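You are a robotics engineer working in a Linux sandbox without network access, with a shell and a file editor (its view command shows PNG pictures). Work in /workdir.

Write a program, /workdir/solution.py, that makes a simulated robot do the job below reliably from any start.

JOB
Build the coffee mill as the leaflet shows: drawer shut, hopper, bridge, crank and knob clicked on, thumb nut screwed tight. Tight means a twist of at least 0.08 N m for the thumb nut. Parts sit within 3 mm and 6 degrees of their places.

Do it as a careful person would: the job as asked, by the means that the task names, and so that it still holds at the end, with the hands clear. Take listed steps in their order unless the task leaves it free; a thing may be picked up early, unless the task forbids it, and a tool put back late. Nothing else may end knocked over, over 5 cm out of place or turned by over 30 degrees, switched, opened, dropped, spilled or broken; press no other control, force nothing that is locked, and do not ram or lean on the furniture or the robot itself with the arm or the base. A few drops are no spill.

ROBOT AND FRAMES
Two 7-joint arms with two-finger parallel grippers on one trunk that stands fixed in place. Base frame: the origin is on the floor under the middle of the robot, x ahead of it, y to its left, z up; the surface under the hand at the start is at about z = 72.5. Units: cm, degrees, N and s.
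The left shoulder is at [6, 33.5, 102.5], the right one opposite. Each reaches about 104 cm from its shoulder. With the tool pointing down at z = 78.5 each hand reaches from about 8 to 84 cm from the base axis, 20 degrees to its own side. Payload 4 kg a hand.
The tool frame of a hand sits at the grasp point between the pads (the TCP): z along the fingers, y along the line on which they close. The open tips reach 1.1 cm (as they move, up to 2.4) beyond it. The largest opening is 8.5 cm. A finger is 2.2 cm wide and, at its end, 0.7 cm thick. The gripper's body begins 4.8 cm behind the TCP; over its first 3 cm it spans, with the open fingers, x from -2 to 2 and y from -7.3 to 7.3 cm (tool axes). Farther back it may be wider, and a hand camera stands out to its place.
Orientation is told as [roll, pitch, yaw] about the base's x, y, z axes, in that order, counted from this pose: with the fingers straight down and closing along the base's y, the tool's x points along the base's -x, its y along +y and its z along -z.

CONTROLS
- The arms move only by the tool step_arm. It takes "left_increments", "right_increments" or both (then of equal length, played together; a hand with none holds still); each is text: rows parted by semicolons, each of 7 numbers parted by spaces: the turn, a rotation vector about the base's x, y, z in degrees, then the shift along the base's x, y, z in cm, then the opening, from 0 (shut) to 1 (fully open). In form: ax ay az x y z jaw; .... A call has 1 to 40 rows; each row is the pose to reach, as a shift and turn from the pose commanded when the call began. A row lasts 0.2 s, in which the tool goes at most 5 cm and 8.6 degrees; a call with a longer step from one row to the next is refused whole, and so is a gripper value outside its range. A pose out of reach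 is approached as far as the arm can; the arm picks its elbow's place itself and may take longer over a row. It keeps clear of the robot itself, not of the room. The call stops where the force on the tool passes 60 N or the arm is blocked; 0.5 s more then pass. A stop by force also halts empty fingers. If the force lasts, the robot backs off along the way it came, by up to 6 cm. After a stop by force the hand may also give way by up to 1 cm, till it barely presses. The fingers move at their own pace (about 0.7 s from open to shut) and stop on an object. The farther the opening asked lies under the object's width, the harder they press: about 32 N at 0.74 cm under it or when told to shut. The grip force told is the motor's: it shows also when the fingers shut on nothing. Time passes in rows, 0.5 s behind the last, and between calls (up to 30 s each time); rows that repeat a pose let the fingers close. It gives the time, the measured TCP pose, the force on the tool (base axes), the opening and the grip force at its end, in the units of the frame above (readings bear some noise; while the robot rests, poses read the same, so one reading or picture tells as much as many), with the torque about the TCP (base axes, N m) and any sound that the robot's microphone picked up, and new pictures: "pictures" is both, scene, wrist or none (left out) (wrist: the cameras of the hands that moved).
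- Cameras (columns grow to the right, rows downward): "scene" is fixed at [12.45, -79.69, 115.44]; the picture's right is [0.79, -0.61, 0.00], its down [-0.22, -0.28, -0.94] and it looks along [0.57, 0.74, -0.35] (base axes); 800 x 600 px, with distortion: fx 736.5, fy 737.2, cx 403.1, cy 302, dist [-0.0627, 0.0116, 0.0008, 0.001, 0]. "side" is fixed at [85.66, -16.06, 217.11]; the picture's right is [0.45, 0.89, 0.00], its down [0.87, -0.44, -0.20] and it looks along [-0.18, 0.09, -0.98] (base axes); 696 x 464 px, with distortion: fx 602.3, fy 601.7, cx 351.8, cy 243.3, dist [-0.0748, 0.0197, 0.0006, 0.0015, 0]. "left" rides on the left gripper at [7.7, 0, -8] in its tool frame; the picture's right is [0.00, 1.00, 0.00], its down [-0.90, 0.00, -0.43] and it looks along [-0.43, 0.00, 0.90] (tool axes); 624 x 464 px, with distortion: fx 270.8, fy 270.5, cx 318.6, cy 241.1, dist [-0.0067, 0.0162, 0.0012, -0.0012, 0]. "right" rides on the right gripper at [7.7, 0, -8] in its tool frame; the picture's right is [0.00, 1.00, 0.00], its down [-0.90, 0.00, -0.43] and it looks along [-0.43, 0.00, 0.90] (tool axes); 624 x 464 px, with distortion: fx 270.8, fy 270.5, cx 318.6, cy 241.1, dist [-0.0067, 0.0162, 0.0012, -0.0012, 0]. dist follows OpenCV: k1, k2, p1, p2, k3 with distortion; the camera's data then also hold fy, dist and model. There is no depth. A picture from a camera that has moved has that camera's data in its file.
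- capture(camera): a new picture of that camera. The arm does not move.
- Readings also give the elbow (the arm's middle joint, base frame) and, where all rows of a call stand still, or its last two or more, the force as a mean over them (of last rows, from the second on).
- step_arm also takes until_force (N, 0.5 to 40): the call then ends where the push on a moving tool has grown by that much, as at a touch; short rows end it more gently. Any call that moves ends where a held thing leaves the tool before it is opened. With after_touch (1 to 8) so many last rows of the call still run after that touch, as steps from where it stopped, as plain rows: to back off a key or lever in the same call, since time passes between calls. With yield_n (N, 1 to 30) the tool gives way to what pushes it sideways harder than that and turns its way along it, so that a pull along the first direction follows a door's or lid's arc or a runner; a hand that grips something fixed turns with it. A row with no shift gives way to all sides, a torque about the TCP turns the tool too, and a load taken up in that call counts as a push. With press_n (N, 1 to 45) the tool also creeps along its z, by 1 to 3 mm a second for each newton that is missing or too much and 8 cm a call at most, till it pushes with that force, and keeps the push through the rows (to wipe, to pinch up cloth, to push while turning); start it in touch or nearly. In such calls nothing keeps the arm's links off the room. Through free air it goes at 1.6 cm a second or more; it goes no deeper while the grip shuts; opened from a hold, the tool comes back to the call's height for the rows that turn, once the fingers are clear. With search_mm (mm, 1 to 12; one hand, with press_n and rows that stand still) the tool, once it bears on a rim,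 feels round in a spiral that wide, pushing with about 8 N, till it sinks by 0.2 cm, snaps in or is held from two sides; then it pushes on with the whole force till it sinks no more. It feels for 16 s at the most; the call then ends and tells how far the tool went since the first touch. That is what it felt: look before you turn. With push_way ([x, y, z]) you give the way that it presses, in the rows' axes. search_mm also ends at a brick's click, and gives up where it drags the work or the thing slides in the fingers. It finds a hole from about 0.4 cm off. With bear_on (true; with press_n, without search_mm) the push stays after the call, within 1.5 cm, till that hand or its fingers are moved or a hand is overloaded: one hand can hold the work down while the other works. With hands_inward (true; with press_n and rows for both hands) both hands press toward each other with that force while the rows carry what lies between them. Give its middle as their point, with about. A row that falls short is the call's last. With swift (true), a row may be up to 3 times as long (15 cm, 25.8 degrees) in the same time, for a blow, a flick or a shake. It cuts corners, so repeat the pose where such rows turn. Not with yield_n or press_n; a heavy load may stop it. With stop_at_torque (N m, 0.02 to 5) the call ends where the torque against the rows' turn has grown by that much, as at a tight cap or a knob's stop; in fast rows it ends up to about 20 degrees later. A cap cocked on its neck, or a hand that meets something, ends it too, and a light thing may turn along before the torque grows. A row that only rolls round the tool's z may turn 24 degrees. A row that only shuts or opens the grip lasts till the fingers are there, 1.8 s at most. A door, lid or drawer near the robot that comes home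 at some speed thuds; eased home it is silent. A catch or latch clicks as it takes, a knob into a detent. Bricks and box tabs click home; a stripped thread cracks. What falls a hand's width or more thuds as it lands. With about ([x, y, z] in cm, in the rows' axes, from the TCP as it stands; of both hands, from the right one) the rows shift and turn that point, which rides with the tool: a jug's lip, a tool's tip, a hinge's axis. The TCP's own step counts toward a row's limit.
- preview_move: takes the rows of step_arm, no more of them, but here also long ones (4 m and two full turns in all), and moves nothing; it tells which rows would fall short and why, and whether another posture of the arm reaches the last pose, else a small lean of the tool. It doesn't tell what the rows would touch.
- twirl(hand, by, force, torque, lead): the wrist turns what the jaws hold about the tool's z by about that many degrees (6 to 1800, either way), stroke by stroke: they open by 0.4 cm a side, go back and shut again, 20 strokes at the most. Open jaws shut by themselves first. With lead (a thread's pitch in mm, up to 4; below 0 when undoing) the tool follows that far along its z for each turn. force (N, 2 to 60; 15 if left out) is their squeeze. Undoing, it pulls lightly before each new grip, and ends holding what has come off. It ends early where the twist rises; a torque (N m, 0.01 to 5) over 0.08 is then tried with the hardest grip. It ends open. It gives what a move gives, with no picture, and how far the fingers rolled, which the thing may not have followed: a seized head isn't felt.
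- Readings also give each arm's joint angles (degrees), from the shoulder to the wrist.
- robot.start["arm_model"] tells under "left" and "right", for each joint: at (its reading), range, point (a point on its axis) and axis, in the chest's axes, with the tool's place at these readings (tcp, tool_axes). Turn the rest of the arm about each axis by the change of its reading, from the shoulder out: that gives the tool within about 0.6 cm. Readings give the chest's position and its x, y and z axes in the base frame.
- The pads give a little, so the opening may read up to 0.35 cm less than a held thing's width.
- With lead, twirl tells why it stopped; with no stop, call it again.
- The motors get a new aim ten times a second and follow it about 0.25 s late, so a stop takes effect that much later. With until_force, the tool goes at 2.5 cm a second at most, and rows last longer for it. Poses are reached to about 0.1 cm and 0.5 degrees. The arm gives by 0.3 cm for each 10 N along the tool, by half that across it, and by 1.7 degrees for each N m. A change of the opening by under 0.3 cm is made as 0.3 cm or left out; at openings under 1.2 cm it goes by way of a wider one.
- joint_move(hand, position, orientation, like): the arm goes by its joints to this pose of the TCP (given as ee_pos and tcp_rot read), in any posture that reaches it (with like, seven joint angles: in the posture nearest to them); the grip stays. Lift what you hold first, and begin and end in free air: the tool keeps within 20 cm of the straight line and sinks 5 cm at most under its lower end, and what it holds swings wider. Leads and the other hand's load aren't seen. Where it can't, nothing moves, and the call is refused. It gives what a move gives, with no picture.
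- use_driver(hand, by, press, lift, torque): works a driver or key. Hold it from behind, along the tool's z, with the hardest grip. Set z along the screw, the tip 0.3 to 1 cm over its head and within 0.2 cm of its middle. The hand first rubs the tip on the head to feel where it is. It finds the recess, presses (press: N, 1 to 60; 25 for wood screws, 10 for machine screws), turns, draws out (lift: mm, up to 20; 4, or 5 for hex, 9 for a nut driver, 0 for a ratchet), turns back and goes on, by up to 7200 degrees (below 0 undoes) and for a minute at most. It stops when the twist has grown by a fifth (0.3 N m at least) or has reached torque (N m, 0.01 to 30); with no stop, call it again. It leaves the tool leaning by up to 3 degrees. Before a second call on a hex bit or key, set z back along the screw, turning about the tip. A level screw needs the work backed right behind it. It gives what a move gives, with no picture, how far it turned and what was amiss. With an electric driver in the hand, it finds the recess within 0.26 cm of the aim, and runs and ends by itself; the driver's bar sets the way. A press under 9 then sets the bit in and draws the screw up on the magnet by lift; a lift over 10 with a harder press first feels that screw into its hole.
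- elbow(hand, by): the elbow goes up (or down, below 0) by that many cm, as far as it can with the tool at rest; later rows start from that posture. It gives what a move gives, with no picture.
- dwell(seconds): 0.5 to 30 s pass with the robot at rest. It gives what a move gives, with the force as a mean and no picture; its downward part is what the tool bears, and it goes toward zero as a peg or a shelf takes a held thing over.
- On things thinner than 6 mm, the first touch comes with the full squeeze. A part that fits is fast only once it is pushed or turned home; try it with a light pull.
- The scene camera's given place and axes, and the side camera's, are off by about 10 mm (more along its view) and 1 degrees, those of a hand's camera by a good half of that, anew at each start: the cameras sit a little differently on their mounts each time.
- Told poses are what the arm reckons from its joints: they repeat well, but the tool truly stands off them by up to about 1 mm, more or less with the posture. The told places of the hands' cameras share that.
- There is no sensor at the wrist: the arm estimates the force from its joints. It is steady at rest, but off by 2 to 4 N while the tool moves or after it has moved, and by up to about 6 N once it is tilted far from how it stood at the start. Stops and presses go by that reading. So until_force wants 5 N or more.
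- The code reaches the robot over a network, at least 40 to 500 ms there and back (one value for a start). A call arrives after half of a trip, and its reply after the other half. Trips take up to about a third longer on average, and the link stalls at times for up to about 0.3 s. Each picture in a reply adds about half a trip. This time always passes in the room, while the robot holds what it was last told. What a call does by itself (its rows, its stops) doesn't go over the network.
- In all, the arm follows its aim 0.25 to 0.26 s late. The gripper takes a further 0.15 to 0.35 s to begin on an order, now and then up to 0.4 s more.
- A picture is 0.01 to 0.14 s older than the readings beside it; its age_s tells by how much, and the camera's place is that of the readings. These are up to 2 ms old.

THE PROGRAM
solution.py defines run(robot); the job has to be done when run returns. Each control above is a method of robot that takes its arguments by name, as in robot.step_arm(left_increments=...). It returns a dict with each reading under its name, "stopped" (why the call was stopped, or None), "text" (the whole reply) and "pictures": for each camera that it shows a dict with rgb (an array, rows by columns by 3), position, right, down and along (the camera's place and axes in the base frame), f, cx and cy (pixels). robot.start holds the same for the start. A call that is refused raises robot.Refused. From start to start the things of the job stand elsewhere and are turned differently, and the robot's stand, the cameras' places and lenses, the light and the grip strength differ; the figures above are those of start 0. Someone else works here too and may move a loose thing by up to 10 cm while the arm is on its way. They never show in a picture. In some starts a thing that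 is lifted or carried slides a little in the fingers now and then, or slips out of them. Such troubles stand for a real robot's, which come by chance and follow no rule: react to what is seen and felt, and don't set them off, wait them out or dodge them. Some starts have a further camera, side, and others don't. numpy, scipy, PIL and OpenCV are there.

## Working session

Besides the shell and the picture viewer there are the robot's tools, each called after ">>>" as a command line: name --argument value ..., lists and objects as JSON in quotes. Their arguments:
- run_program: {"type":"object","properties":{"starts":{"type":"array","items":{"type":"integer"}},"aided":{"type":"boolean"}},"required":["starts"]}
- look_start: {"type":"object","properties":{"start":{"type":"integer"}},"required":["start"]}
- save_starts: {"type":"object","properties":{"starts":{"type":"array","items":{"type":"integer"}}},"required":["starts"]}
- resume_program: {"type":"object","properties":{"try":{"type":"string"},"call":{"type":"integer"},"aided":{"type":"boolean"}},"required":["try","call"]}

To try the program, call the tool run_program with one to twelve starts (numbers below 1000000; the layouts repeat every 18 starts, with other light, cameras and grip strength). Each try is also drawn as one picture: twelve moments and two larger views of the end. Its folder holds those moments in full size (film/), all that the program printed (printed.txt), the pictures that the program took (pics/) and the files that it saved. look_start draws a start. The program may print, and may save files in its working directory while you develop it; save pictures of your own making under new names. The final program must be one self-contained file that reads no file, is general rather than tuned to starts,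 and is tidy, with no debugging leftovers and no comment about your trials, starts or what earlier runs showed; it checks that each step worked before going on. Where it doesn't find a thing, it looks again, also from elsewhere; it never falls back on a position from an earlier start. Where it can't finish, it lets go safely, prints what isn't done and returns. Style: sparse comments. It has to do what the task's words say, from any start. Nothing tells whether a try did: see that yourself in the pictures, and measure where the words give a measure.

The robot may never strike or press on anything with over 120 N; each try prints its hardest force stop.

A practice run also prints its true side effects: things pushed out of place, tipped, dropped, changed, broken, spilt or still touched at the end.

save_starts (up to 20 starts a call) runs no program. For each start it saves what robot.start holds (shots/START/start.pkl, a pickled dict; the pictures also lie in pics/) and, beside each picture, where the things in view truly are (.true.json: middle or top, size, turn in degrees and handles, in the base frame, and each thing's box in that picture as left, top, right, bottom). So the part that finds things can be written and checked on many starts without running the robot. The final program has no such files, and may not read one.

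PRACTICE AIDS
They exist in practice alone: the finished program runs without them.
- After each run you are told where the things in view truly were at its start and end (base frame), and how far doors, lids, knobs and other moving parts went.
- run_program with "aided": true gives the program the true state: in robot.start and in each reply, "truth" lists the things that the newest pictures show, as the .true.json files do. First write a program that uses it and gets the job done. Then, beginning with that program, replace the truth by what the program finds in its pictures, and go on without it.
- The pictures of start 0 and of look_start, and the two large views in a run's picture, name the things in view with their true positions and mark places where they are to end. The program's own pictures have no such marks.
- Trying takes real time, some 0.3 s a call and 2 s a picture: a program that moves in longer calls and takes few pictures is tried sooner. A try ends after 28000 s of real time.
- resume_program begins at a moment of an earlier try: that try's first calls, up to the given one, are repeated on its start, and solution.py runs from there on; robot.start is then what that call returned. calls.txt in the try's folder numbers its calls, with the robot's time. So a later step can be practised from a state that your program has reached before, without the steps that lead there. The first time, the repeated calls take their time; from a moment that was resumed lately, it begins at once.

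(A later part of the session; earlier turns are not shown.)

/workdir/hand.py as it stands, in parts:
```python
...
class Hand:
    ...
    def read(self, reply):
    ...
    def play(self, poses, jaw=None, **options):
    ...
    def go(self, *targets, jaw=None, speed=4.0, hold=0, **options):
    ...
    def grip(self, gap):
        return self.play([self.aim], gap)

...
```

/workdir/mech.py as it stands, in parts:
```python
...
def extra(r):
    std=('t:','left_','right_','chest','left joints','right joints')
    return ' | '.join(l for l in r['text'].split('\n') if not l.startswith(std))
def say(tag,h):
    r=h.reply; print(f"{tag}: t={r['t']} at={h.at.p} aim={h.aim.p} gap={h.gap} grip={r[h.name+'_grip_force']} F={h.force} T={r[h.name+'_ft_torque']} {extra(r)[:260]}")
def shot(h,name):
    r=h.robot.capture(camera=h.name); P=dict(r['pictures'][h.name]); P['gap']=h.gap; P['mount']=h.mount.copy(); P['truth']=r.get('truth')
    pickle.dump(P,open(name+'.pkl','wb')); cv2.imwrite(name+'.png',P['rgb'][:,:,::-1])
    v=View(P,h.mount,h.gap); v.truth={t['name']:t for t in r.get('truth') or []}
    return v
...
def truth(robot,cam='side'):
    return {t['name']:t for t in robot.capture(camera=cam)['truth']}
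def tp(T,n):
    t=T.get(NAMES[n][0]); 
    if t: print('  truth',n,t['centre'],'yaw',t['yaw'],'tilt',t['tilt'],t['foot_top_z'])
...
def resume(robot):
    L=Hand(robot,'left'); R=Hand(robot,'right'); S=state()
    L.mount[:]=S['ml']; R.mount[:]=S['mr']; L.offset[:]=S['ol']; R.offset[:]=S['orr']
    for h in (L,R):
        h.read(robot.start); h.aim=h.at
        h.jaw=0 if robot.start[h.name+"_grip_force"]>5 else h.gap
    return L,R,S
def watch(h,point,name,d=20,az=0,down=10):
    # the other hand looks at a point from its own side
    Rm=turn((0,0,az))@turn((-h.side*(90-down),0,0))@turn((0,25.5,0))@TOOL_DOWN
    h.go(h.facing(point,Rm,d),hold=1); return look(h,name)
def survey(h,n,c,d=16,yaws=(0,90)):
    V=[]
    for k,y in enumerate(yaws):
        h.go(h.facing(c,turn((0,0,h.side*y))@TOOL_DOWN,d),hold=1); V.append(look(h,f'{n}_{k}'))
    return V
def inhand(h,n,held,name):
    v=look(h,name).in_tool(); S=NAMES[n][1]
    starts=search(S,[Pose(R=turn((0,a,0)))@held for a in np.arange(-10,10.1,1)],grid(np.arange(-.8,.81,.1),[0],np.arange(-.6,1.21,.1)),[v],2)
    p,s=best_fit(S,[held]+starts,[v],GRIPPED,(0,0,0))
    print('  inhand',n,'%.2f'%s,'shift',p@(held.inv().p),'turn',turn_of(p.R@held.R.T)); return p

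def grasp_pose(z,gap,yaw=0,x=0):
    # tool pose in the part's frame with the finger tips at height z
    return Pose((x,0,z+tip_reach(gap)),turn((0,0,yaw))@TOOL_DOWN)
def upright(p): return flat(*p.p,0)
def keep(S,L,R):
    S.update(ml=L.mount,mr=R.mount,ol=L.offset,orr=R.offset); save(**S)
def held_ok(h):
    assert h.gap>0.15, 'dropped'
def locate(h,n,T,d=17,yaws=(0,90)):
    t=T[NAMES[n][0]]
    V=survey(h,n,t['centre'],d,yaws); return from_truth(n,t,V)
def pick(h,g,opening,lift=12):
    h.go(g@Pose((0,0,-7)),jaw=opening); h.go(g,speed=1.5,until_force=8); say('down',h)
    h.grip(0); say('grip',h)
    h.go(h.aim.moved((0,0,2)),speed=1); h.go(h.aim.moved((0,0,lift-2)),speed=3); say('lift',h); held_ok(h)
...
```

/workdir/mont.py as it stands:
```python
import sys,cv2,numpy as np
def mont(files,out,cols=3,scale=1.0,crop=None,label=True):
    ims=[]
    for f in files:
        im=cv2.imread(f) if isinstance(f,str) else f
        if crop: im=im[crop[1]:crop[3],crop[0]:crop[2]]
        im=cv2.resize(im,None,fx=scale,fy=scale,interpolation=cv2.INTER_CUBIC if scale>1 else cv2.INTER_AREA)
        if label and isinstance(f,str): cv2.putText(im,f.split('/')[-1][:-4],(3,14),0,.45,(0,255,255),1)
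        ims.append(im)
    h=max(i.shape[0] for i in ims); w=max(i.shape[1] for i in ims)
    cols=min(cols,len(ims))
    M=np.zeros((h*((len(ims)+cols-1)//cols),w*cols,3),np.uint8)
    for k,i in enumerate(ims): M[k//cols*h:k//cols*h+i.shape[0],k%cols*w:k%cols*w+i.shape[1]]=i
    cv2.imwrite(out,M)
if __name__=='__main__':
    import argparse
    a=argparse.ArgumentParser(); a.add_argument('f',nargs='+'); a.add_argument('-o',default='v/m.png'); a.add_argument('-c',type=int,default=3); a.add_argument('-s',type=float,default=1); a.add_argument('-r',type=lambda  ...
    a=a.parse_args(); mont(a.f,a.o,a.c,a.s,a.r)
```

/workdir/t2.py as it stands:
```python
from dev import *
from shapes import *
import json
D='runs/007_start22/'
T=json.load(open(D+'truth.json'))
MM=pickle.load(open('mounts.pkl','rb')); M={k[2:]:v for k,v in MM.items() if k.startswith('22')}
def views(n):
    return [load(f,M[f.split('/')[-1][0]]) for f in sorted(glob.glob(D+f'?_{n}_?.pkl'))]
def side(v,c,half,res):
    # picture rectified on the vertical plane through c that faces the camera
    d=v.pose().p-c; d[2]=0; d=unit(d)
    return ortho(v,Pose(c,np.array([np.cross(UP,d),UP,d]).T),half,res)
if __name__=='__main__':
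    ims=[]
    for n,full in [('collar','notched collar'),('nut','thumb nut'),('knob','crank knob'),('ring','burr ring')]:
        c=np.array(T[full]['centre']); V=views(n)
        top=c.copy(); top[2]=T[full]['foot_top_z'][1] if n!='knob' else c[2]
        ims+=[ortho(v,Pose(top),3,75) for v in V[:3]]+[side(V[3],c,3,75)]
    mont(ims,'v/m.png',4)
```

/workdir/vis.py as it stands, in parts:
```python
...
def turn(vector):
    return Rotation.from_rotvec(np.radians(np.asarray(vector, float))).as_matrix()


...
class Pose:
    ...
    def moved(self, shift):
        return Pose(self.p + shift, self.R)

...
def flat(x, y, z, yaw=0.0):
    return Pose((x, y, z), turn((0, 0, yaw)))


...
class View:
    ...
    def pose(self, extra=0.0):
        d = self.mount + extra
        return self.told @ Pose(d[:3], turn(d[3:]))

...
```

```bash
cd /workdir; head -38 runs/019_start11/printed.txt | cut -c1-190; tail -1 runs/019_start11/calls.txt; cd runs/019_start11; python3 ../../mont.py bridge_hold.png bridge_side.png bridge_w3.png axis2_0.png collar_hold.png collar_side.png collar_w2.png collar_w3.png -c 4 -r 100,40,520,420 -o ../../v/m.png -s 1.1
```

```text
spindle [60.13 -2.2  78.09] [-0.01 -0.01  1.  ] [60.04 -2.26 89.19] 0.40882093456657825
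  fit bridge 0.53 [59.29 26.98 73.4 ] tilt 0.0 yaw 26.3
down: t=310.5 at=[59.36 26.99 76.3 ] aim=[59.29 26.98 76.3 ] gap=4.04 grip=0.1 F=[-0.8 -1.  -1.2] T=[0.31, -0.11, -0.2] 
grip: t=312.3 at=[59.36 27.   76.34] aim=[59.29 26.98 76.3 ] gap=2.08 grip=36.4 F=[-0.5 -0.9 -1. ] T=[0.37, -0.03, -0.17] 
lift: t=315.8 at=[59.29 27.   94.39] aim=[59.29 26.98 94.3 ] gap=2.08 grip=36.9 F=[ 0.4 -1.1 -2.7] T=[0.16, 0.16, -0.18] 
  inhand bridge 0.55 shift [ 0.34 -0.03 -0.35] turn [0.09 2.4  0.17]
z 16.8: t=329.1 at=[60.07 -1.83 91.87] aim=[60.01 -1.88 91.92] gap=2.08 grip=36.5 F=[-0.5  0.1 -0.9] T=[-0.01, -0.19, -0.07] 
z 16: t=330.5 at=[60.04 -1.83 91.03] aim=[60.01 -1.88 91.12] gap=2.08 grip=36.6 F=[ 0.4  0.  -1.3] T=[-0.04, -0.06, -0.08] 
z 15: t=332.7 at=[60.02 -1.81 89.97] aim=[60.01 -1.88 90.12] gap=2.08 grip=37.1 F=[ 0.4 -1.5 -1. ] T=[0.17, 0.08, 0.12] 
z 14: t=334.3 at=[60.03 -1.82 89.09] aim=[60.01 -1.88 89.12] gap=2.08 grip=37.1 F=[ 0.2 -2.8 -0.2] T=[0.4, 0.0, -0.24] 
z 13: t=335.6 at=[60.03 -1.82 88.04] aim=[60.01 -1.88 88.12] gap=2.08 grip=36.5 F=[ 1.9 -0.8 -0.3] T=[0.16, 0.38, -0.04] 
z 12.5: t=337.0 at=[60.08 -1.84 87.69] aim=[60.01 -1.88 87.62] gap=2.08 grip=37.3 F=[2.8 0.6 2.8] T=[0.02, 0.34, 0.03] 
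z 12.2: t=338.8 at=[60.07 -1.84 87.36] aim=[60.01 -1.88 87.32] gap=2.08 grip=37.1 F=[1.5 1.8 3.4] T=[-0.03, 0.3, -0.03] 
z 12: t=339.9 at=[60.06 -1.84 87.35] aim=[60.01 -1.88 87.12] gap=2.08 grip=36.4 F=[1.2 1.8 6.4] T=[0.02, 0.32, -0.03] 
z 11.8: t=341.1 at=[60.06 -1.85 87.35] aim=[60.01 -1.88 86.92] gap=2.08 grip=37.0 F=[0.6 2.3 9.3] T=[0.04, 0.34, -0.02] 
z 11.6: t=342.2 at=[60.06 -1.85 87.35] aim=[60.01 -1.88 86.72] gap=2.08 grip=36.8 F=[ 0.1  2.9 12. ] T=[0.06, 0.39, -0.04] 
z 11.4: t=344.1 at=[60.07 -1.85 87.35] aim=[60.07 -1.85 87.35] gap=2.08 grip=36.4 F=[-0.3  3.3 14.6] T=[0.08, 0.41, -0.05] 
z 11.2: t=345.7 at=[60.03 -1.87 87.34] aim=[60.03 -1.87 87.34] gap=2.08 grip=36.9 F=[1.7 1.2 1. ] T=[0.0, 0.36, -0.05] stopped in row 3 (left hand): the force on the tool changed by as much 
z 11: t=347.2 at=[60.12 -1.85 87.33] aim=[60.12 -1.85 87.33] gap=2.08 grip=37.1 F=[1.9 0.9 0.1] T=[-0.04, 0.36, -0.06] stopped in row 3 (left hand): the force on the tool changed by as much 
z 10.8: t=348.7 at=[60.12 -1.84 87.33] aim=[60.12 -1.84 87.33] gap=2.08 grip=36.9 F=[2.1 1.7 0.8] T=[-0.05, 0.36, -0.11] stopped in row 3 (left hand): the force on the tool changed by as muc
z 10.6: t=350.2 at=[60.1  -1.85 87.33] aim=[60.1  -1.85 87.33] gap=2.08 grip=36.8 F=[1.8 1.  0.1] T=[-0.07, 0.21, -0.16] stopped in row 3 (left hand): the force on the tool changed by as muc
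z 10.4: t=351.7 at=[60.11 -1.85 87.33] aim=[60.11 -1.85 87.33] gap=2.08 grip=37.1 F=[2.  0.9 0.2] T=[-0.08, 0.31, -0.13] stopped in row 3 (left hand): the force on the tool changed by as muc
  truth bridge [60.2, -1.8, 85.4] yaw 90.0 tilt 5 [83.9, 86.8]
released: t=356.3 at=[60.11 -2.19 95.34] aim=[60.13 -2.18 95.33] gap=4.04 grip=0.0 F=[-0.7  0.8 -2.1] T=[-0.04, -0.07, -0.3] 
  truth case [60.4, -2.3, 76.6] yaw -90.0 tilt 0 [72.5, 80.7]
  truth bridge [60.2, -1.8, 85.4] yaw 90.0 tilt 5 [83.9, 86.8]
  truth spindle [60.2, -1.9, 83.5] yaw -89.0 tilt 4 [77.9, 89.2]
spindle [59.99 -2.02 77.82] [ 0.02 -0.01  1.  ] [60.17 -2.16 88.92] 0.2136760511551411
  fit collar 0.71 [ 41.84 -35.04  73.32] tilt 0.0 yaw -138.0
down: t=389.8 at=[ 41.81 -35.02  75.76] aim=[ 41.84 -35.04  75.77] gap=5.04 grip=0.1 F=[ 0.  -1.5  0. ] T=[0.02, 0.24, -0.21] 
grip: t=392.1 at=[ 41.82 -35.04  75.79] aim=[ 41.84 -35.04  75.77] gap=2.92 grip=36.3 F=[ 0.2 -1.7  0.4] T=[0.04, 0.24, -0.14] 
lift: t=395.6 at=[ 41.83 -35.04  93.85] aim=[ 41.84 -35.04  93.77] gap=2.92 grip=36.0 F=[ 0.3 -1.2 -1.7] T=[0.14, 0.25, -0.18] 
  inhand collar 0.57 shift [-0.05  0.   -0.02] turn [-0.02  1.53  0.  ]
z 16.8: t=407.9 at=[60.02 -2.21 91.69] aim=[59.97 -2.17 91.73] gap=2.92 grip=36.4 F=[-0.1 -1.2 -0.6] T=[-0.05, 0.08, -0.15] 
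z 16: t=409.5 at=[60.   -2.11 91.52] aim=[60.   -2.11 91.52] gap=2.88 grip=37.0 F=[-0.4 -0.7  0.1] T=[0.27, -0.06, -0.09] stopped in row 2 (right hand): the force on the tool changed by as m
z 15: t=411.8 at=[59.98 -2.15 91.51] aim=[59.98 -2.15 91.51] gap=2.88 grip=36.6 F=[ 0.2 -1.5  0.2] T=[0.13, 0.27, -0.16] stopped in row 3 (right hand): the force on the tool changed by as mu
z 14.5: t=413.3 at=[59.97 -2.09 91.5 ] aim=[59.97 -2.09 91.5 ] gap=2.88 grip=36.6 F=[ 0.1 -1.4  0.3] T=[0.24, 0.08, -0.25] stopped in row 3 (right hand): the force on the tool changed by as 
z 14: t=414.9 at=[60.02 -2.16 91.49] aim=[60.02 -2.16 91.49] gap=2.88 grip=36.5 F=[ 0.1 -1.6  0.3] T=[0.18, -0.06, -0.28] stopped in row 3 (right hand): the force on the tool changed by as m
238 428.2 s step_arm
```

View /workdir/v/m.png

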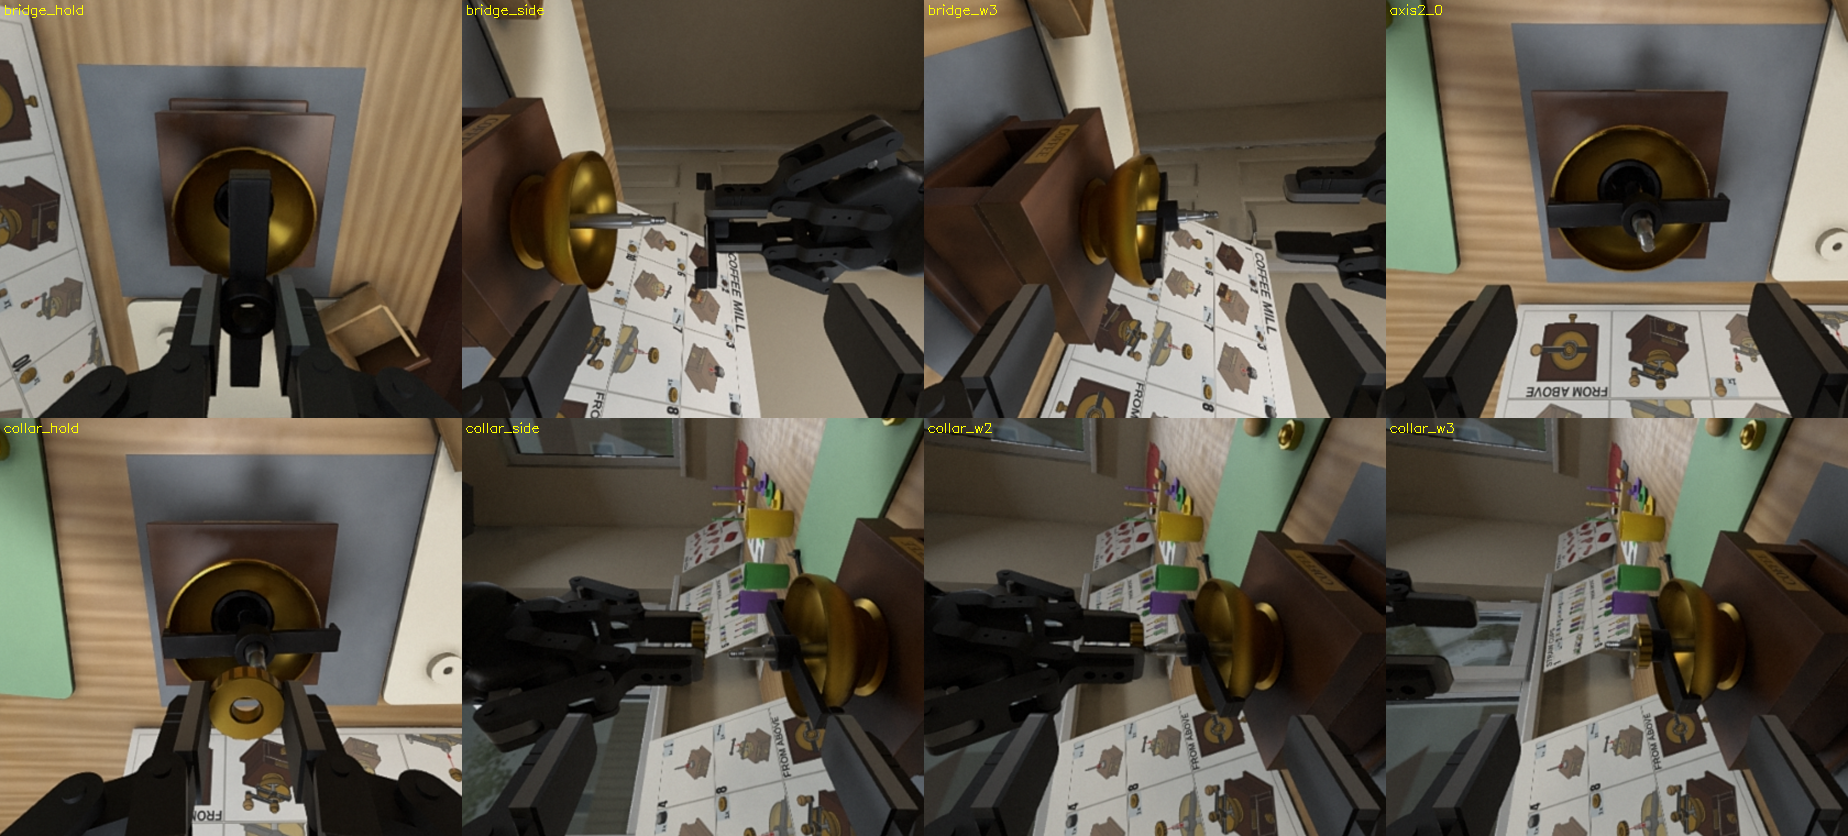

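```bash
cd /workdir; cat t4.py; ls runs/007_start22/*.pkl | xargs -n1 basename | tr '\n' ' '; echo; ls runs/006_start27/*.pkl | xargs -n1 basename | tr '\n' ' '
python3 - <<'E'
from dev import *
def crop(f,c,h,out=420):
    im=cv2.imread(f); im=im[c[1]-h:c[1]+h,c[0]-h:c[0]+h]; im=(255*(im/255.)**0.6).astype(np.uint8); return cv2.resize(im,(out,out),interpolation=cv2.INTER_CUBIC)
r='runs/017_start11/'; q='runs/019_start11/'
mont([crop(r+'spindle_side.png',(345,240),45),crop(r+'spindle_w2.png',(365,238),40),crop(r+'spindle_hold.png',(322,340),70),crop('runs/018_start11/axis_0.png',(322,260),45),
crop(q+'bridge_side.png',(320,250),70),crop(q+'bridge_w3.png',(325,235),60),crop(q+'collar_w3.png',(330,250),60),crop(q+'axis2_0.png',(330,235),100)],'v/m.png',4)
E
```

```text
from t2 import *
import sys
def from_truth(n,t,V):
    S=NAMES[n][1]; mid=(S.low+S.high)/2
    best=None
    for a in (range(0,360,30) if t['tilt']>0 else [0]):
        R=turn(t['tilt']*np.array([np.cos(np.radians(a)),np.sin(np.radians(a)),0]))@turn((0,0,t['yaw']))
        p=Pose(np.array(t['centre'])-R@mid,R)
        p=fit(S,p,V,FREE if t['tilt'] else (3,3,3,.02,.02,30),(10,6,4,3,2,2))
        s=match(S,p,V)
        if best is None or s>best[0]: best=(s,p)
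    return best
if __name__=='__main__':
  ims=[]
  for n in sys.argv[1:]:
    full,S=NAMES[n]; V=views(n)
    if n=='case': V=[v for v in V if '/r_' in v.name]
    s,p=from_truth(n,T[full],V)
    print('==',n,'score %.2f'%s,p.p,p@((S.low+S.high)/2),T[full]['centre'],'tilt %.1f yaw %.1f'%(p.tilt,p.yaw),T[full]['tilt'],T[full]['yaw'],'low',(p@S.points)[:,2].min().round(2))
    resid(S,p,V,4)
    ims+=[draw(v,[(S,p)],mask=False) for v in (V[:2]+V[-2:])]
  mont(ims,'v/m.png',4)
l_bridge_0.pkl l_bridge_1.pkl l_bridge_2.pkl l_bridge_3.pkl l_case_0.pkl l_case_1.pkl l_case_2.pkl l_case_3.pkl l_case_4.pkl l_case_5.pkl l_drawer_0.pkl l_drawer_1.pkl l_drawer_2.pkl l_drawer_3.pkl l_drawer_4.pkl l_gap_0.pkl l_gap_15.pkl l_gap_35.pkl l_gap_60.pkl l_gap_85.pkl l_ring_0.pkl l_ring_1.pkl l_ring_2.pkl l_ring_3.pkl l_spindle_0.pkl l_spindle_1.pkl l_spindle_2.pkl l_spindle_3.pkl l_spindle_4.pkl r_case_0.pkl r_case_1.pkl r_case_2.pkl r_case_3.pkl r_case_4.pkl r_case_5.pkl r_case_6.pkl r_collar_0.pkl r_collar_1.pkl r_collar_2.pkl r_collar_3.pkl r_crank_0.pkl r_crank_1.pkl r_crank_2.pkl r_crank_3.pkl r_hopper_0.pkl r_hopper_1.pkl r_hopper_2.pkl r_hopper_3.pkl r_knob_0.pkl r_knob_1.pkl r_knob_2.pkl r_knob_3.pkl r_nut_0.pkl r_nut_1.pkl r_nut_2.pkl r_nut_3.pkl 
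l_case_0.pkl l_case_1.pkl l_case_10.pkl l_case_11.pkl l_case_2.pkl l_case_3.pkl l_case_4.pkl l_case_5.pkl l_case_6.pkl l_case_7.pkl l_case_8.pkl l_case_9.pkl r_case_0.pkl r_case_1.pkl r_case_10.pkl r_case_11.pkl r_case_2.pkl r_case_3.pkl r_case_4.pkl r_case_5.pkl r_case_6.pkl r_case_7.pkl r_case_8.pkl r_case_9.pkl r_collar_0.pkl r_collar_1.pkl r_collar_2.pkl r_collar_3.pkl r_knob_0.pkl r_knob_1.pkl r_knob_2.pkl r_knob_3.pkl 
```

View /workdir/v/m.png

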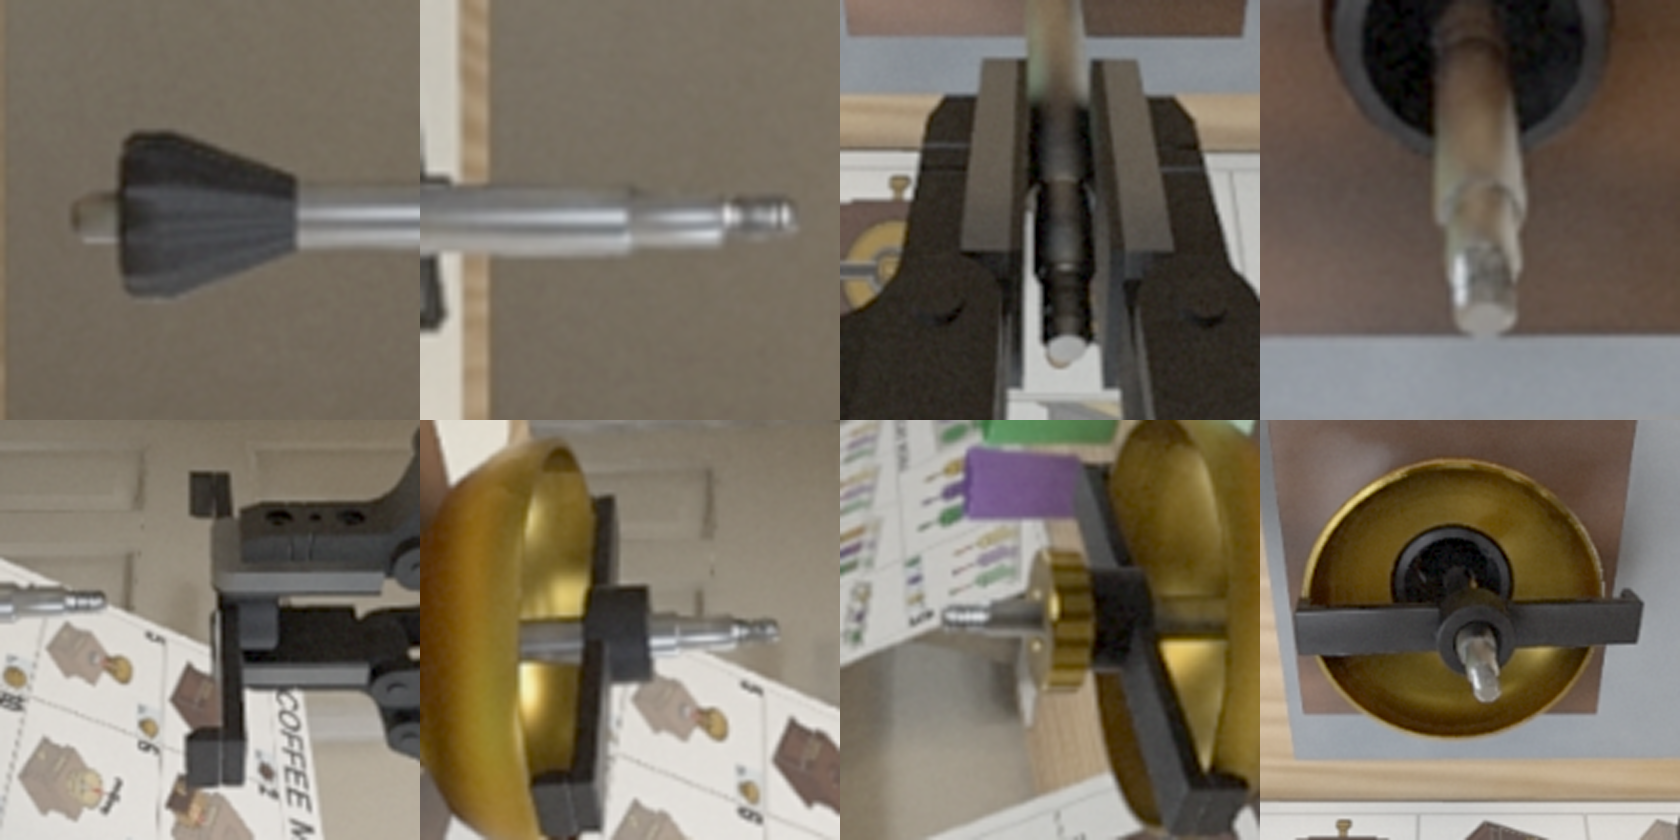

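```bash
cd /workdir; cat >> mech.py <<'E'
def press(h,pose,force,tag):
    h.go(pose.moved((0,0,0.6)),speed=2,until_force=8); say(tag+' near',h)
    for f in force:
        h.play([h.aim]*6,press_n=f); say(f'{tag} {f}',h)
        if 'heard' in h.reply['text']: break
E
cat > solution.py <<'E'
import sys; sys.path.insert(0,'/workdir')
from mech import *
def run(robot):
    L,R,S=resume(robot); T=S['T']; case=S['cr']
    R.grip(1.5)
    press(R,flat(*case@(0,0,14.5))@grasp_pose(0,1.5),(8,12,16,20,24,28,32,38),'bridge')
    R.go(R.aim.moved((0,0,10))); Tn=truth(robot,'left'); tp(Tn,'bridge'); tp(Tn,'collar'); tp(Tn,'spindle'); shot(L,'pressed')
    R.grip(8.5)
    V=survey(R,'axis3',case@(0,0,14),16,(0,90))
    d=locate(R,'crank',T,16,(0,90))
    print(d.p,d.R)
    inh=grasp_pose(0.15,1.9,0)
    pick(R,d@inh,4,18)
    yaw=-90
    R.go(flat(*case@(0,0,18),yaw)@inh,hold=1); held_ok(R)
    held=inh.inv(); inhand(R,'crank',inh.inv(),'crank_hold')
    watch(L,case@(0,0,18),'crank_side',20,down=0,az=50)
    watch(L,case@(0,0,15),'crank_w0',20,down=10,az=50)
    at=lambda z: flat(*case@(0,0,z),yaw)@held.inv()
    for z in (16.8,16,15.5,15,14.7):
        r=R.go(at(z),speed=.5,until_force=7); say(f'z {z}',R)
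        if r['stopped']: break
    shot(L,'crank_w1'); tp(truth(robot,'left'),'crank')
    for f in (6,10,14,18,22,26,30,36):
        R.play([R.aim]*6,press_n=f); say(f'crank {f}',R)
        if 'heard' in R.reply['text']: break
    shot(L,'crank_w2')
    R.grip(4); R.go(R.aim@Pose((0,0,-8)),speed=2); say('released',R); shot(L,'crank_w3'); Tn=truth(robot,'left'); tp(Tn,'case'); tp(Tn,'crank'); tp(Tn,'spindle')
    R.grip(8.5)
    V=survey(R,'axis4',case@(0,0,15),15,(0,90))
    keep(S,L,R); R.go(R.aim,jaw=8.5)
E
```

```text
(no output)
```

>>> resume_program --try "019_start11" --call 238 --aided true

```text
start 11: the program ran to its end; ended at 526 s after 55 calls; force stops 0; side effects: none; picture: runs/020_start11/film.png
truly, at the start (base frame, cm): coffee mill case middle [63.2, -2.6, 76.6], turned 44.0 degrees; grounds drawer middle [44.5, 17.6, 75.5], turned -143.0 degrees; burr ring middle [48.4, 34.2, 74.8], turned 38.0 degrees; burr spindle middle [68.8, 19.0, 79.1], turned -89.0 degrees; notched collar middle [42.0, -35.2, 73.7], turned -138.0 degrees; bean hopper middle [64.9, -21.4, 75.3], turned -126.0 degrees; bearing bridge middle [59.4, 27.0, 74.3], turned 26.0 degrees; mill crank middle [71.9, -35.0, 74.1], turned -121.0 degrees; thumb nut middle [48.9, -21.0, 74.2], turned -160.0 degrees; crank knob middle [48.1, -29.1, 74.5], turned -125.0 degrees; green prep board middle [56.6, -29.7, 72.9], turned -97.0 degrees; cream prep board middle [58.8, 24.4, 73.4], turned -89.0 degrees; yellow beaker middle [68.5, -50.0, 76.9], turned -90.0 degrees
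truly, at the end (base frame, cm): coffee mill case middle [60.4, -2.3, 76.6], turned -90.0 degrees; grounds drawer middle [44.5, 17.6, 75.5], turned -143.0 degrees; burr ring middle [60.2, -2.3, 80.2], turned 42.0 degrees; burr spindle middle [60.2, -2.3, 83.5], turned -90.0 degrees; notched collar middle [60.2, -2.3, 86.5], turned -146.0 degrees; bean hopper middle [60.1, -2.3, 82.7], turned -128.0 degrees; bearing bridge middle [60.1, -2.3, 85.1], turned 88.0 degrees; mill crank middle [60.2, -6.1, 88.2], turned -90.0 degrees; thumb nut middle [48.9, -21.0, 74.2], turned -160.0 degrees; crank knob middle [48.1, -29.1, 74.5], turned -125.0 degrees; cream prep board middle [58.8, 24.4, 73.4], turned -89.0 degrees; coffee mill leaflet middle [87.0, 5.9, 85.8], turned -90.0 degrees; green prep board middle [56.6, -29.7, 72.9], turned -97.0 degrees
2] T=[0.2, 0.25, -0.32] 
grip: t=471.1 at=[ 73.87 -31.52  75.18] aim=[ 73.93 -31.53  75.2 ] gap=1.93 grip=37.3 F=[-0.8 -0.8  0.7] T=[0.1, 0.13, -0.27] 
lift: t=474.7 at=[ 73.74 -31.48  92.25] aim=[ 73.74 -31.48  92.25] gap=1.93 grip=36.8 F=[-0.3 -1.4 -0.4] T=[0.15, 0.05, -0.15] right hand out of reach, approached as far as the arm can: row 6 (row 6: joint 4 at its end (1 is at the shoulder); short by 0.9 cm and 0.0 degrees)
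  inhand crank 0.62 shift [ 0.25  0.02 -0.47] turn [-0.09  3.58 -0.49]
z 16.8: t=485.5 at=[60.08 -2.22 91.79] aim=[60.02 -2.17 91.86] gap=1.93 grip=36.7 F=[-1.8 -1.1 -1.4] T=[0.11, -0.07, 0.09] 
z 16: t=486.8 at=[60.07 -2.23 90.98] aim=[60.02 -2.17 91.06] gap=1.93 grip=36.6 F=[-1.6 -2.1 -0.5] T=[-0.05, -0.05, -0.01] 
z 15.5: t=488.2 at=[60.09 -2.19 90.56] aim=[60.02 -2.17 90.56] gap=1.93 grip=36.7 F=[-1.4 -2.2 -0.5] T=[0.24, -0.19, -0.03] 
z 15: t=489.3 at=[59.99 -2.25 90.02] aim=[60.02 -2.17 90.06] gap=1.93 grip=36.9 F=[-0.9 -1.8 -0.4] T=[0.27, -0.09, -0.1] 
z 14.7: t=490.5 at=[60.02 -2.19 89.78] aim=[60.02 -2.17 89.76] gap=1.93 grip=36.9 F=[-0.9 -2.4 -0.6] T=[0.3, 0.0, -0.06] 
  truth crank [60.1, -6.1, 88.2] yaw -89.0 tilt 1 [87.1, 89.4]
crank 6: t=494.1 at=[60.06 -2.16 89.69] aim=[60.06 -2.16 89.69] gap=1.93 grip=36.2 F=[-1.3 -2.8  5.6] T=[0.22, 0.11, -0.27] 
crank 10: t=496.3 at=[60.1  -2.16 89.67] aim=[60.1  -2.16 89.67] gap=1.93 grip=37.2 F=[-1.3 -2.4  8.4] T=[0.21, 0.08, -0.27] 
crank 14: t=498.4 at=[60.09 -2.16 89.66] aim=[60.09 -2.16 89.66] gap=1.93 grip=37.1 F=[-2.9 -3.8 14. ] T=[0.24, 0.16, -0.32] 
crank 18: t=500.6 at=[60.13 -2.11 89.64] aim=[60.13 -2.11 89.64] gap=1.93 grip=37.1 F=[-3.7 -4.5 16.7] T=[0.25, 0.15, -0.31] 
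crank 22: t=502.7 at=[60.11 -2.08 89.25] aim=[60.11 -2.08 89.25] gap=1.88 grip=37.2 F=[-2.7 -3.5 19.1] T=[0.31, 0.02, -0.16] 
crank 26: t=504.9 at=[60.12 -2.07 89.24] aim=[60.12 -2.07 89.24] gap=1.88 grip=36.7 F=[-5.2 -6.  25.2] T=[0.27, 0.17, -0.15] 
crank 30: t=507.0 at=[60.12 -2.07 89.24] aim=[60.12 -2.07 89.24] gap=1.88 grip=36.5 F=[-5.9 -6.8 29.5] T=[0.24, 0.24, -0.13] 
crank 36: t=509.1 at=[60.13 -2.07 89.24] aim=[60.13 -2.07 89.24] gap=1.88 grip=36.7 F=[-7.  -7.8 35.1] T=[0.21, 0.33, -0.13] 
released: t=513.6 at=[60.02 -2.25 94.7 ] aim=[60.02 -2.25 94.7 ] gap=4.04 grip=0.0 F=[-0.3 -0.9 -1.1] T=[0.2, 0.23, -0.14] 
  truth case [60.4, -2.3, 76.6] yaw -90.0 tilt 0 [72.5, 80.7]
  truth crank [60.2, -6.1, 88.2] yaw -90.0 tilt 1 [87.0, 89.3]
  truth spindle [60.2, -2.3, 83.5] yaw -90.0 tilt 1 [77.9, 89.1]
```

```bash
cd /workdir; head -18 runs/020_start11/printed.txt | cut -c1-190; tail -1 runs/020_start11/calls.txt; cd runs/020_start11; python3 ../../mont.py pressed.png crank_hold.png crank_side.png crank_w1.png crank_w2.png crank_w3.png axis4_0.png axis4_1.png -c 4 -r 170,70,470,370 -o ../../v/m.png -s 1.5
```

```text
bridge near: t=434.9 at=[60.04 -2.19 89.97] aim=[60.02 -2.17 90.02] gap=1.48 grip=0.1 F=[-1.4 -0.3  0.4] T=[-0.01, -0.1, -0.26] 
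bridge 8: t=437.0 at=[60.07 -2.14 89.37] aim=[60.07 -2.14 89.37] gap=1.52 grip=1.1 F=[-2.7 -1.5  8.1] T=[0.0, 0.0, 0.12] 
bridge 12: t=439.2 at=[60.08 -2.14 89.36] aim=[60.08 -2.14 89.36] gap=1.52 grip=1.0 F=[-2.2 -0.8 12. ] T=[-0.01, -0.01, 0.11] 
bridge 16: t=441.3 at=[60.08 -2.12 89.35] aim=[60.08 -2.12 89.35] gap=1.52 grip=0.3 F=[-3.1 -1.4 16.2] T=[-0.02, 0.02, 0.12] 
bridge 20: t=443.4 at=[60.07 -2.1  89.27] aim=[60.07 -2.1  89.27] gap=1.52 grip=0.4 F=[-3.5 -1.8 19.5] T=[-0.13, 0.03, -0.06] heard: snap
  truth bridge [60.1, -2.3, 85.1] yaw 88.0 tilt 0 [84.0, 86.1]
  truth collar [60.1, -2.3, 86.5] yaw -146.0 tilt 0 [86.1, 86.9]
  truth spindle [60.1, -2.3, 83.5] yaw -89.0 tilt 0 [77.9, 89.1]
  fit crank 0.64 [ 73.71 -31.7   72.65] tilt 6.3 yaw -121.4
[ 73.71 -31.7   72.65] [[-0.52  0.85  0.09]
 [-0.85 -0.52  0.07]
 [ 0.1  -0.04  0.99]]
down: t=469.5 at=[ 73.91 -31.52  75.32] aim=[ 73.93 -31.53  75.2 ] gap=4.04 grip=0.0 F=[ 1.  -1.2  2.2] T=[0.2, 0.25, -0.32] 
grip: t=471.1 at=[ 73.87 -31.52  75.18] aim=[ 73.93 -31.53  75.2 ] gap=1.93 grip=37.3 F=[-0.8 -0.8  0.7] T=[0.1, 0.13, -0.27] 
lift: t=474.7 at=[ 73.74 -31.48  92.25] aim=[ 73.74 -31.48  92.25] gap=1.93 grip=36.8 F=[-0.3 -1.4 -0.4] T=[0.15, 0.05, -0.15] right hand out of reach, approached as far as the arm can: row 
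  inhand crank 0.62 shift [ 0.25  0.02 -0.47] turn [-0.09  3.58 -0.49]
z 16.8: t=485.5 at=[60.08 -2.22 91.79] aim=[60.02 -2.17 91.86] gap=1.93 grip=36.7 F=[-1.8 -1.1 -1.4] T=[0.11, -0.07, 0.09] 
z 16: t=486.8 at=[60.07 -2.23 90.98] aim=[60.02 -2.17 91.06] gap=1.93 grip=36.6 F=[-1.6 -2.1 -0.5] T=[-0.05, -0.05, -0.01] 
293 526.3 s step_arm
```

View /workdir/v/m.png

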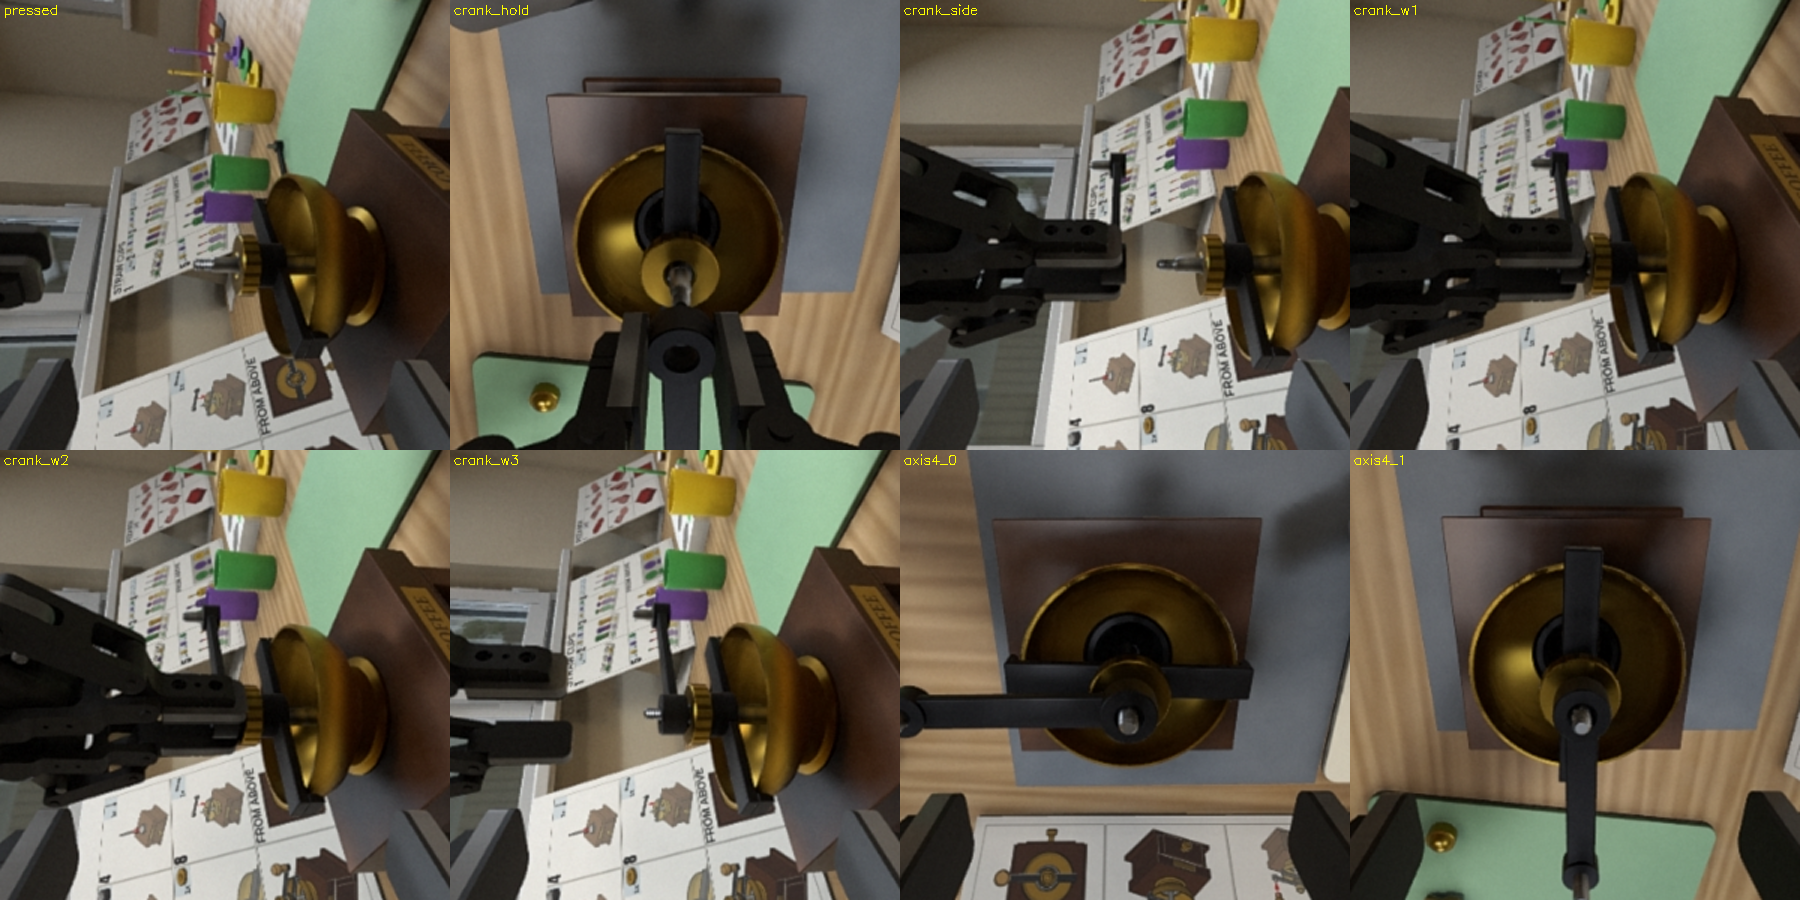

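```bash
cd /workdir; cat > solution.py <<'E'
import sys; sys.path.insert(0,'/workdir')
from mech import *
def run(robot):
    L,R,S=resume(robot); T=S['T']; case=S['cr']
    g=flat(*case@(0,0,15.6),-90)@grasp_pose(0,1.0)
    R.go(g.moved((0,0,4)),jaw=1.0)
    press(R,g,(8,12,16,20,24,28,32,38),'crank')
    R.go(R.aim.moved((0,0,10))); Tn=truth(robot,'left'); tp(Tn,'crank'); tp(Tn,'collar'); tp(Tn,'spindle'); shot(L,'pressed')
    R.grip(8.5)
    d=upright(locate(R,'nut',T,14,(0,90)))
    inh=grasp_pose(0.2,2.34,0)
    pick(R,d@inh,4.5,18)
    R.go(flat(*case@(0,0,18))@inh,hold=1); held_ok(R)
    held=inh.inv(); inhand(R,'nut',inh.inv(),'nut_hold')
    watch(L,case@(0,0,18),'nut_side',20,down=0,az=70)
    # look from below
    R.go(Pose(R.aim.p,turn((40,0,0))@R.aim.R).moved((0,0,2))); shot(L,'nut_below'); R.go(flat(*case@(0,0,18))@inh)
    at=lambda z: flat(*case@(0,0,z))@held.inv()
    for z in (16.8,16.4,16.1,15.8,15.6,15.4,15.2):
        r=R.go(at(z),speed=.5,until_force=7); say(f'z {z}',R)
        if r['stopped'] or R.force[2]>4: break
    shot(L,'nut_w1'); tp(truth(robot,'left'),'nut')
    keep(S,L,R); R.go(R.aim)
    for k in range(3):
        r=R.read(robot.twirl(hand='right',by=720,force=15,torque=0.15,lead=1.0)); say('twirl',R); print(extra(r))
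        shot(L,f'nut_w{k+2}'); Tn=truth(robot,'left'); tp(Tn,'nut'); tp(Tn,'crank'); tp(Tn,'spindle'); tp(Tn,'case')
E
```

```text
(no output)
```

>>> resume_program --try "020_start11" --call 293 --aided true

```text
start 11: the program ran to its end; ended at 763 s after 44 calls; force stops 0; side effects: none; picture: runs/021_start11/film.png
truly, at the start (base frame, cm): coffee mill case middle [63.2, -2.6, 76.6], turned 44.0 degrees; grounds drawer middle [44.5, 17.6, 75.5], turned -143.0 degrees; burr ring middle [48.4, 34.2, 74.8], turned 38.0 degrees; burr spindle middle [68.8, 19.0, 79.1], turned -89.0 degrees; notched collar middle [42.0, -35.2, 73.7], turned -138.0 degrees; bean hopper middle [64.9, -21.4, 75.3], turned -126.0 degrees; bearing bridge middle [59.4, 27.0, 74.3], turned 26.0 degrees; mill crank middle [71.9, -35.0, 74.1], turned -121.0 degrees; thumb nut middle [48.9, -21.0, 74.2], turned -160.0 degrees; crank knob middle [48.1, -29.1, 74.5], turned -125.0 degrees; green prep board middle [56.6, -29.7, 72.9], turned -97.0 degrees; cream prep board middle [58.8, 24.4, 73.4], turned -89.0 degrees; yellow beaker middle [68.5, -50.0, 76.9], turned -90.0 degrees
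truly, at the end (base frame, cm): coffee mill case middle [60.4, -2.3, 76.6], turned -90.0 degrees; grounds drawer middle [44.5, 17.6, 75.5], turned -143.0 degrees; burr ring middle [60.2, -2.3, 80.2], turned 42.0 degrees; burr spindle middle [60.1, -2.3, 83.5], turned 21.0 degrees; notched collar middle [60.1, -2.3, 86.5], turned -147.0 degrees; bean hopper middle [60.1, -2.3, 82.7], turned -128.0 degrees; bearing bridge middle [60.1, -2.3, 85.1], turned 88.0 degrees; mill crank middle [63.8, -0.9, 88.0], turned 21.0 degrees; thumb nut middle [60.2, -2.2, 89.5], turned -157.0 degrees; crank knob middle [48.1, -29.1, 74.5], turned -125.0 degrees; cream prep board middle [58.8, 24.4, 73.4], turned -89.0 degrees; coffee mill leaflet middle [87.0, 5.9, 85.8], turned -90.0 degrees; green prep board middle [56.6, -29.7, 72.9], turned -97.0 degrees
 -2.3, 86.5] yaw -146.0 tilt 0 [86.1, 86.9]
  truth spindle [60.2, -2.3, 83.5] yaw -90.0 tilt 1 [77.9, 89.1]
  fit nut 0.67 [ 48.84 -20.84  73.34] tilt 0.0 yaw -159.9
down: t=564.5 at=[ 48.79 -20.83  75.9 ] aim=[ 48.84 -20.84  75.93] gap=4.48 grip=0.0 F=[ 0.5 -0.7 -1. ] T=[0.13, 0.19, -0.15] 
grip: t=566.8 at=[ 48.82 -20.85  75.94] aim=[ 48.84 -20.84  75.93] gap=2.32 grip=36.7 F=[ 0.6 -0.8 -0.8] T=[0.2, 0.2, -0.21] 
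lift: t=570.4 at=[ 48.81 -20.82  93.95] aim=[ 48.84 -20.84  93.93] gap=2.32 grip=36.3 F=[-1.  -2.  -0.9] T=[0.15, -0.18, -0.04] 
  inhand nut 0.52 shift [-0.23  0.02 -0.05] turn [-0.05  8.92 -0.  ]
z 16.8: t=583.5 at=[60.06 -2.12 91.86] aim=[60.02 -2.17 91.89] gap=2.32 grip=36.7 F=[-0.2 -2.4  0. ] T=[0.35, 0.06, -0.13] 
z 16.4: t=584.6 at=[60.05 -2.15 91.53] aim=[60.02 -2.17 91.49] gap=2.32 grip=36.8 F=[-1.2 -1.4 -0.6] T=[0.1, -0.04, -0.3] 
z 16.1: t=585.8 at=[60.02 -2.11 91.41] aim=[60.02 -2.17 91.19] gap=2.32 grip=37.6 F=[-1.8 -1.6  2.9] T=[0.0, 0.04, -0.14] 
z 15.8: t=586.9 at=[60.01 -2.09 91.41] aim=[60.02 -2.17 90.89] gap=2.32 grip=37.4 F=[-2.3 -2.1  7. ] T=[-0.04, 0.06, -0.14] 
  truth nut [60.2, -2.2, 89.7] yaw -158.0 tilt 0 [88.8, 90.6]
twirl: t=638.4 at=[59.95 -2.18 91.28] aim=[60.02 -2.17 90.89] gap=3.52 grip=0.0 F=[-0.1 -0.7 -0.9] T=[0.25, 0.19, -0.14] fingers rolled: 720.0 | strokes: 5
fingers rolled: 720.0 | strokes: 5
  truth nut [60.1, -2.3, 89.6] yaw -157.0 tilt 0 [88.7, 90.5]
  truth crank [63.8, -1.5, 88.1] yaw 12.0 tilt 0 [86.9, 89.2]
  truth spindle [60.1, -2.3, 83.5] yaw 13.0 tilt 0 [77.9, 89.1]
  truth case [60.4, -2.3, 76.6] yaw -90.0 tilt 0 [72.5, 80.7]
twirl: t=700.0 at=[60.19 -2.22 91.27] aim=[60.02 -2.17 90.89] gap=3.52 grip=0.0 F=[-0.1 -1.8  0.1] T=[0.26, 0.1, -0.26] fingers rolled: 720.0 | strokes: 6
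fingers rolled: 720.0 | strokes: 6
  truth nut [60.1, -2.3, 89.5] yaw -158.0 tilt 1 [88.6, 90.4]
  truth crank [57.0, -4.5, 88.0] yaw -144.0 tilt 1 [86.9, 89.2]
  truth spindle [60.1, -2.3, 83.5] yaw -144.0 tilt 1 [77.9, 89.1]
  truth case [60.4, -2.3, 76.6] yaw -90.0 tilt 0 [72.5, 80.7]
twirl: t=761.1 at=[60.03 -2.2  91.25] aim=[60.02 -2.17 90.89] gap=3.52 grip=0.0 F=[-1.4 -1.7 -0.2] T=[0.28, 0.09, -0.2] fingers rolled: 720.0 | strokes: 6
fingers rolled: 720.0 | strokes: 6
  truth nut [60.2, -2.2, 89.5] yaw -157.0 tilt 1 [88.5, 90.4]
  truth crank [63.8, -0.9, 88.0] yaw 21.0 tilt 1 [86.9, 89.2]
  truth spindle [60.1, -2.3, 83.5] yaw 21.0 tilt 1 [77.9, 89.1]
  truth case [60.4, -2.3, 76.6] yaw -90.0 tilt 0 [72.5, 80.7]
```

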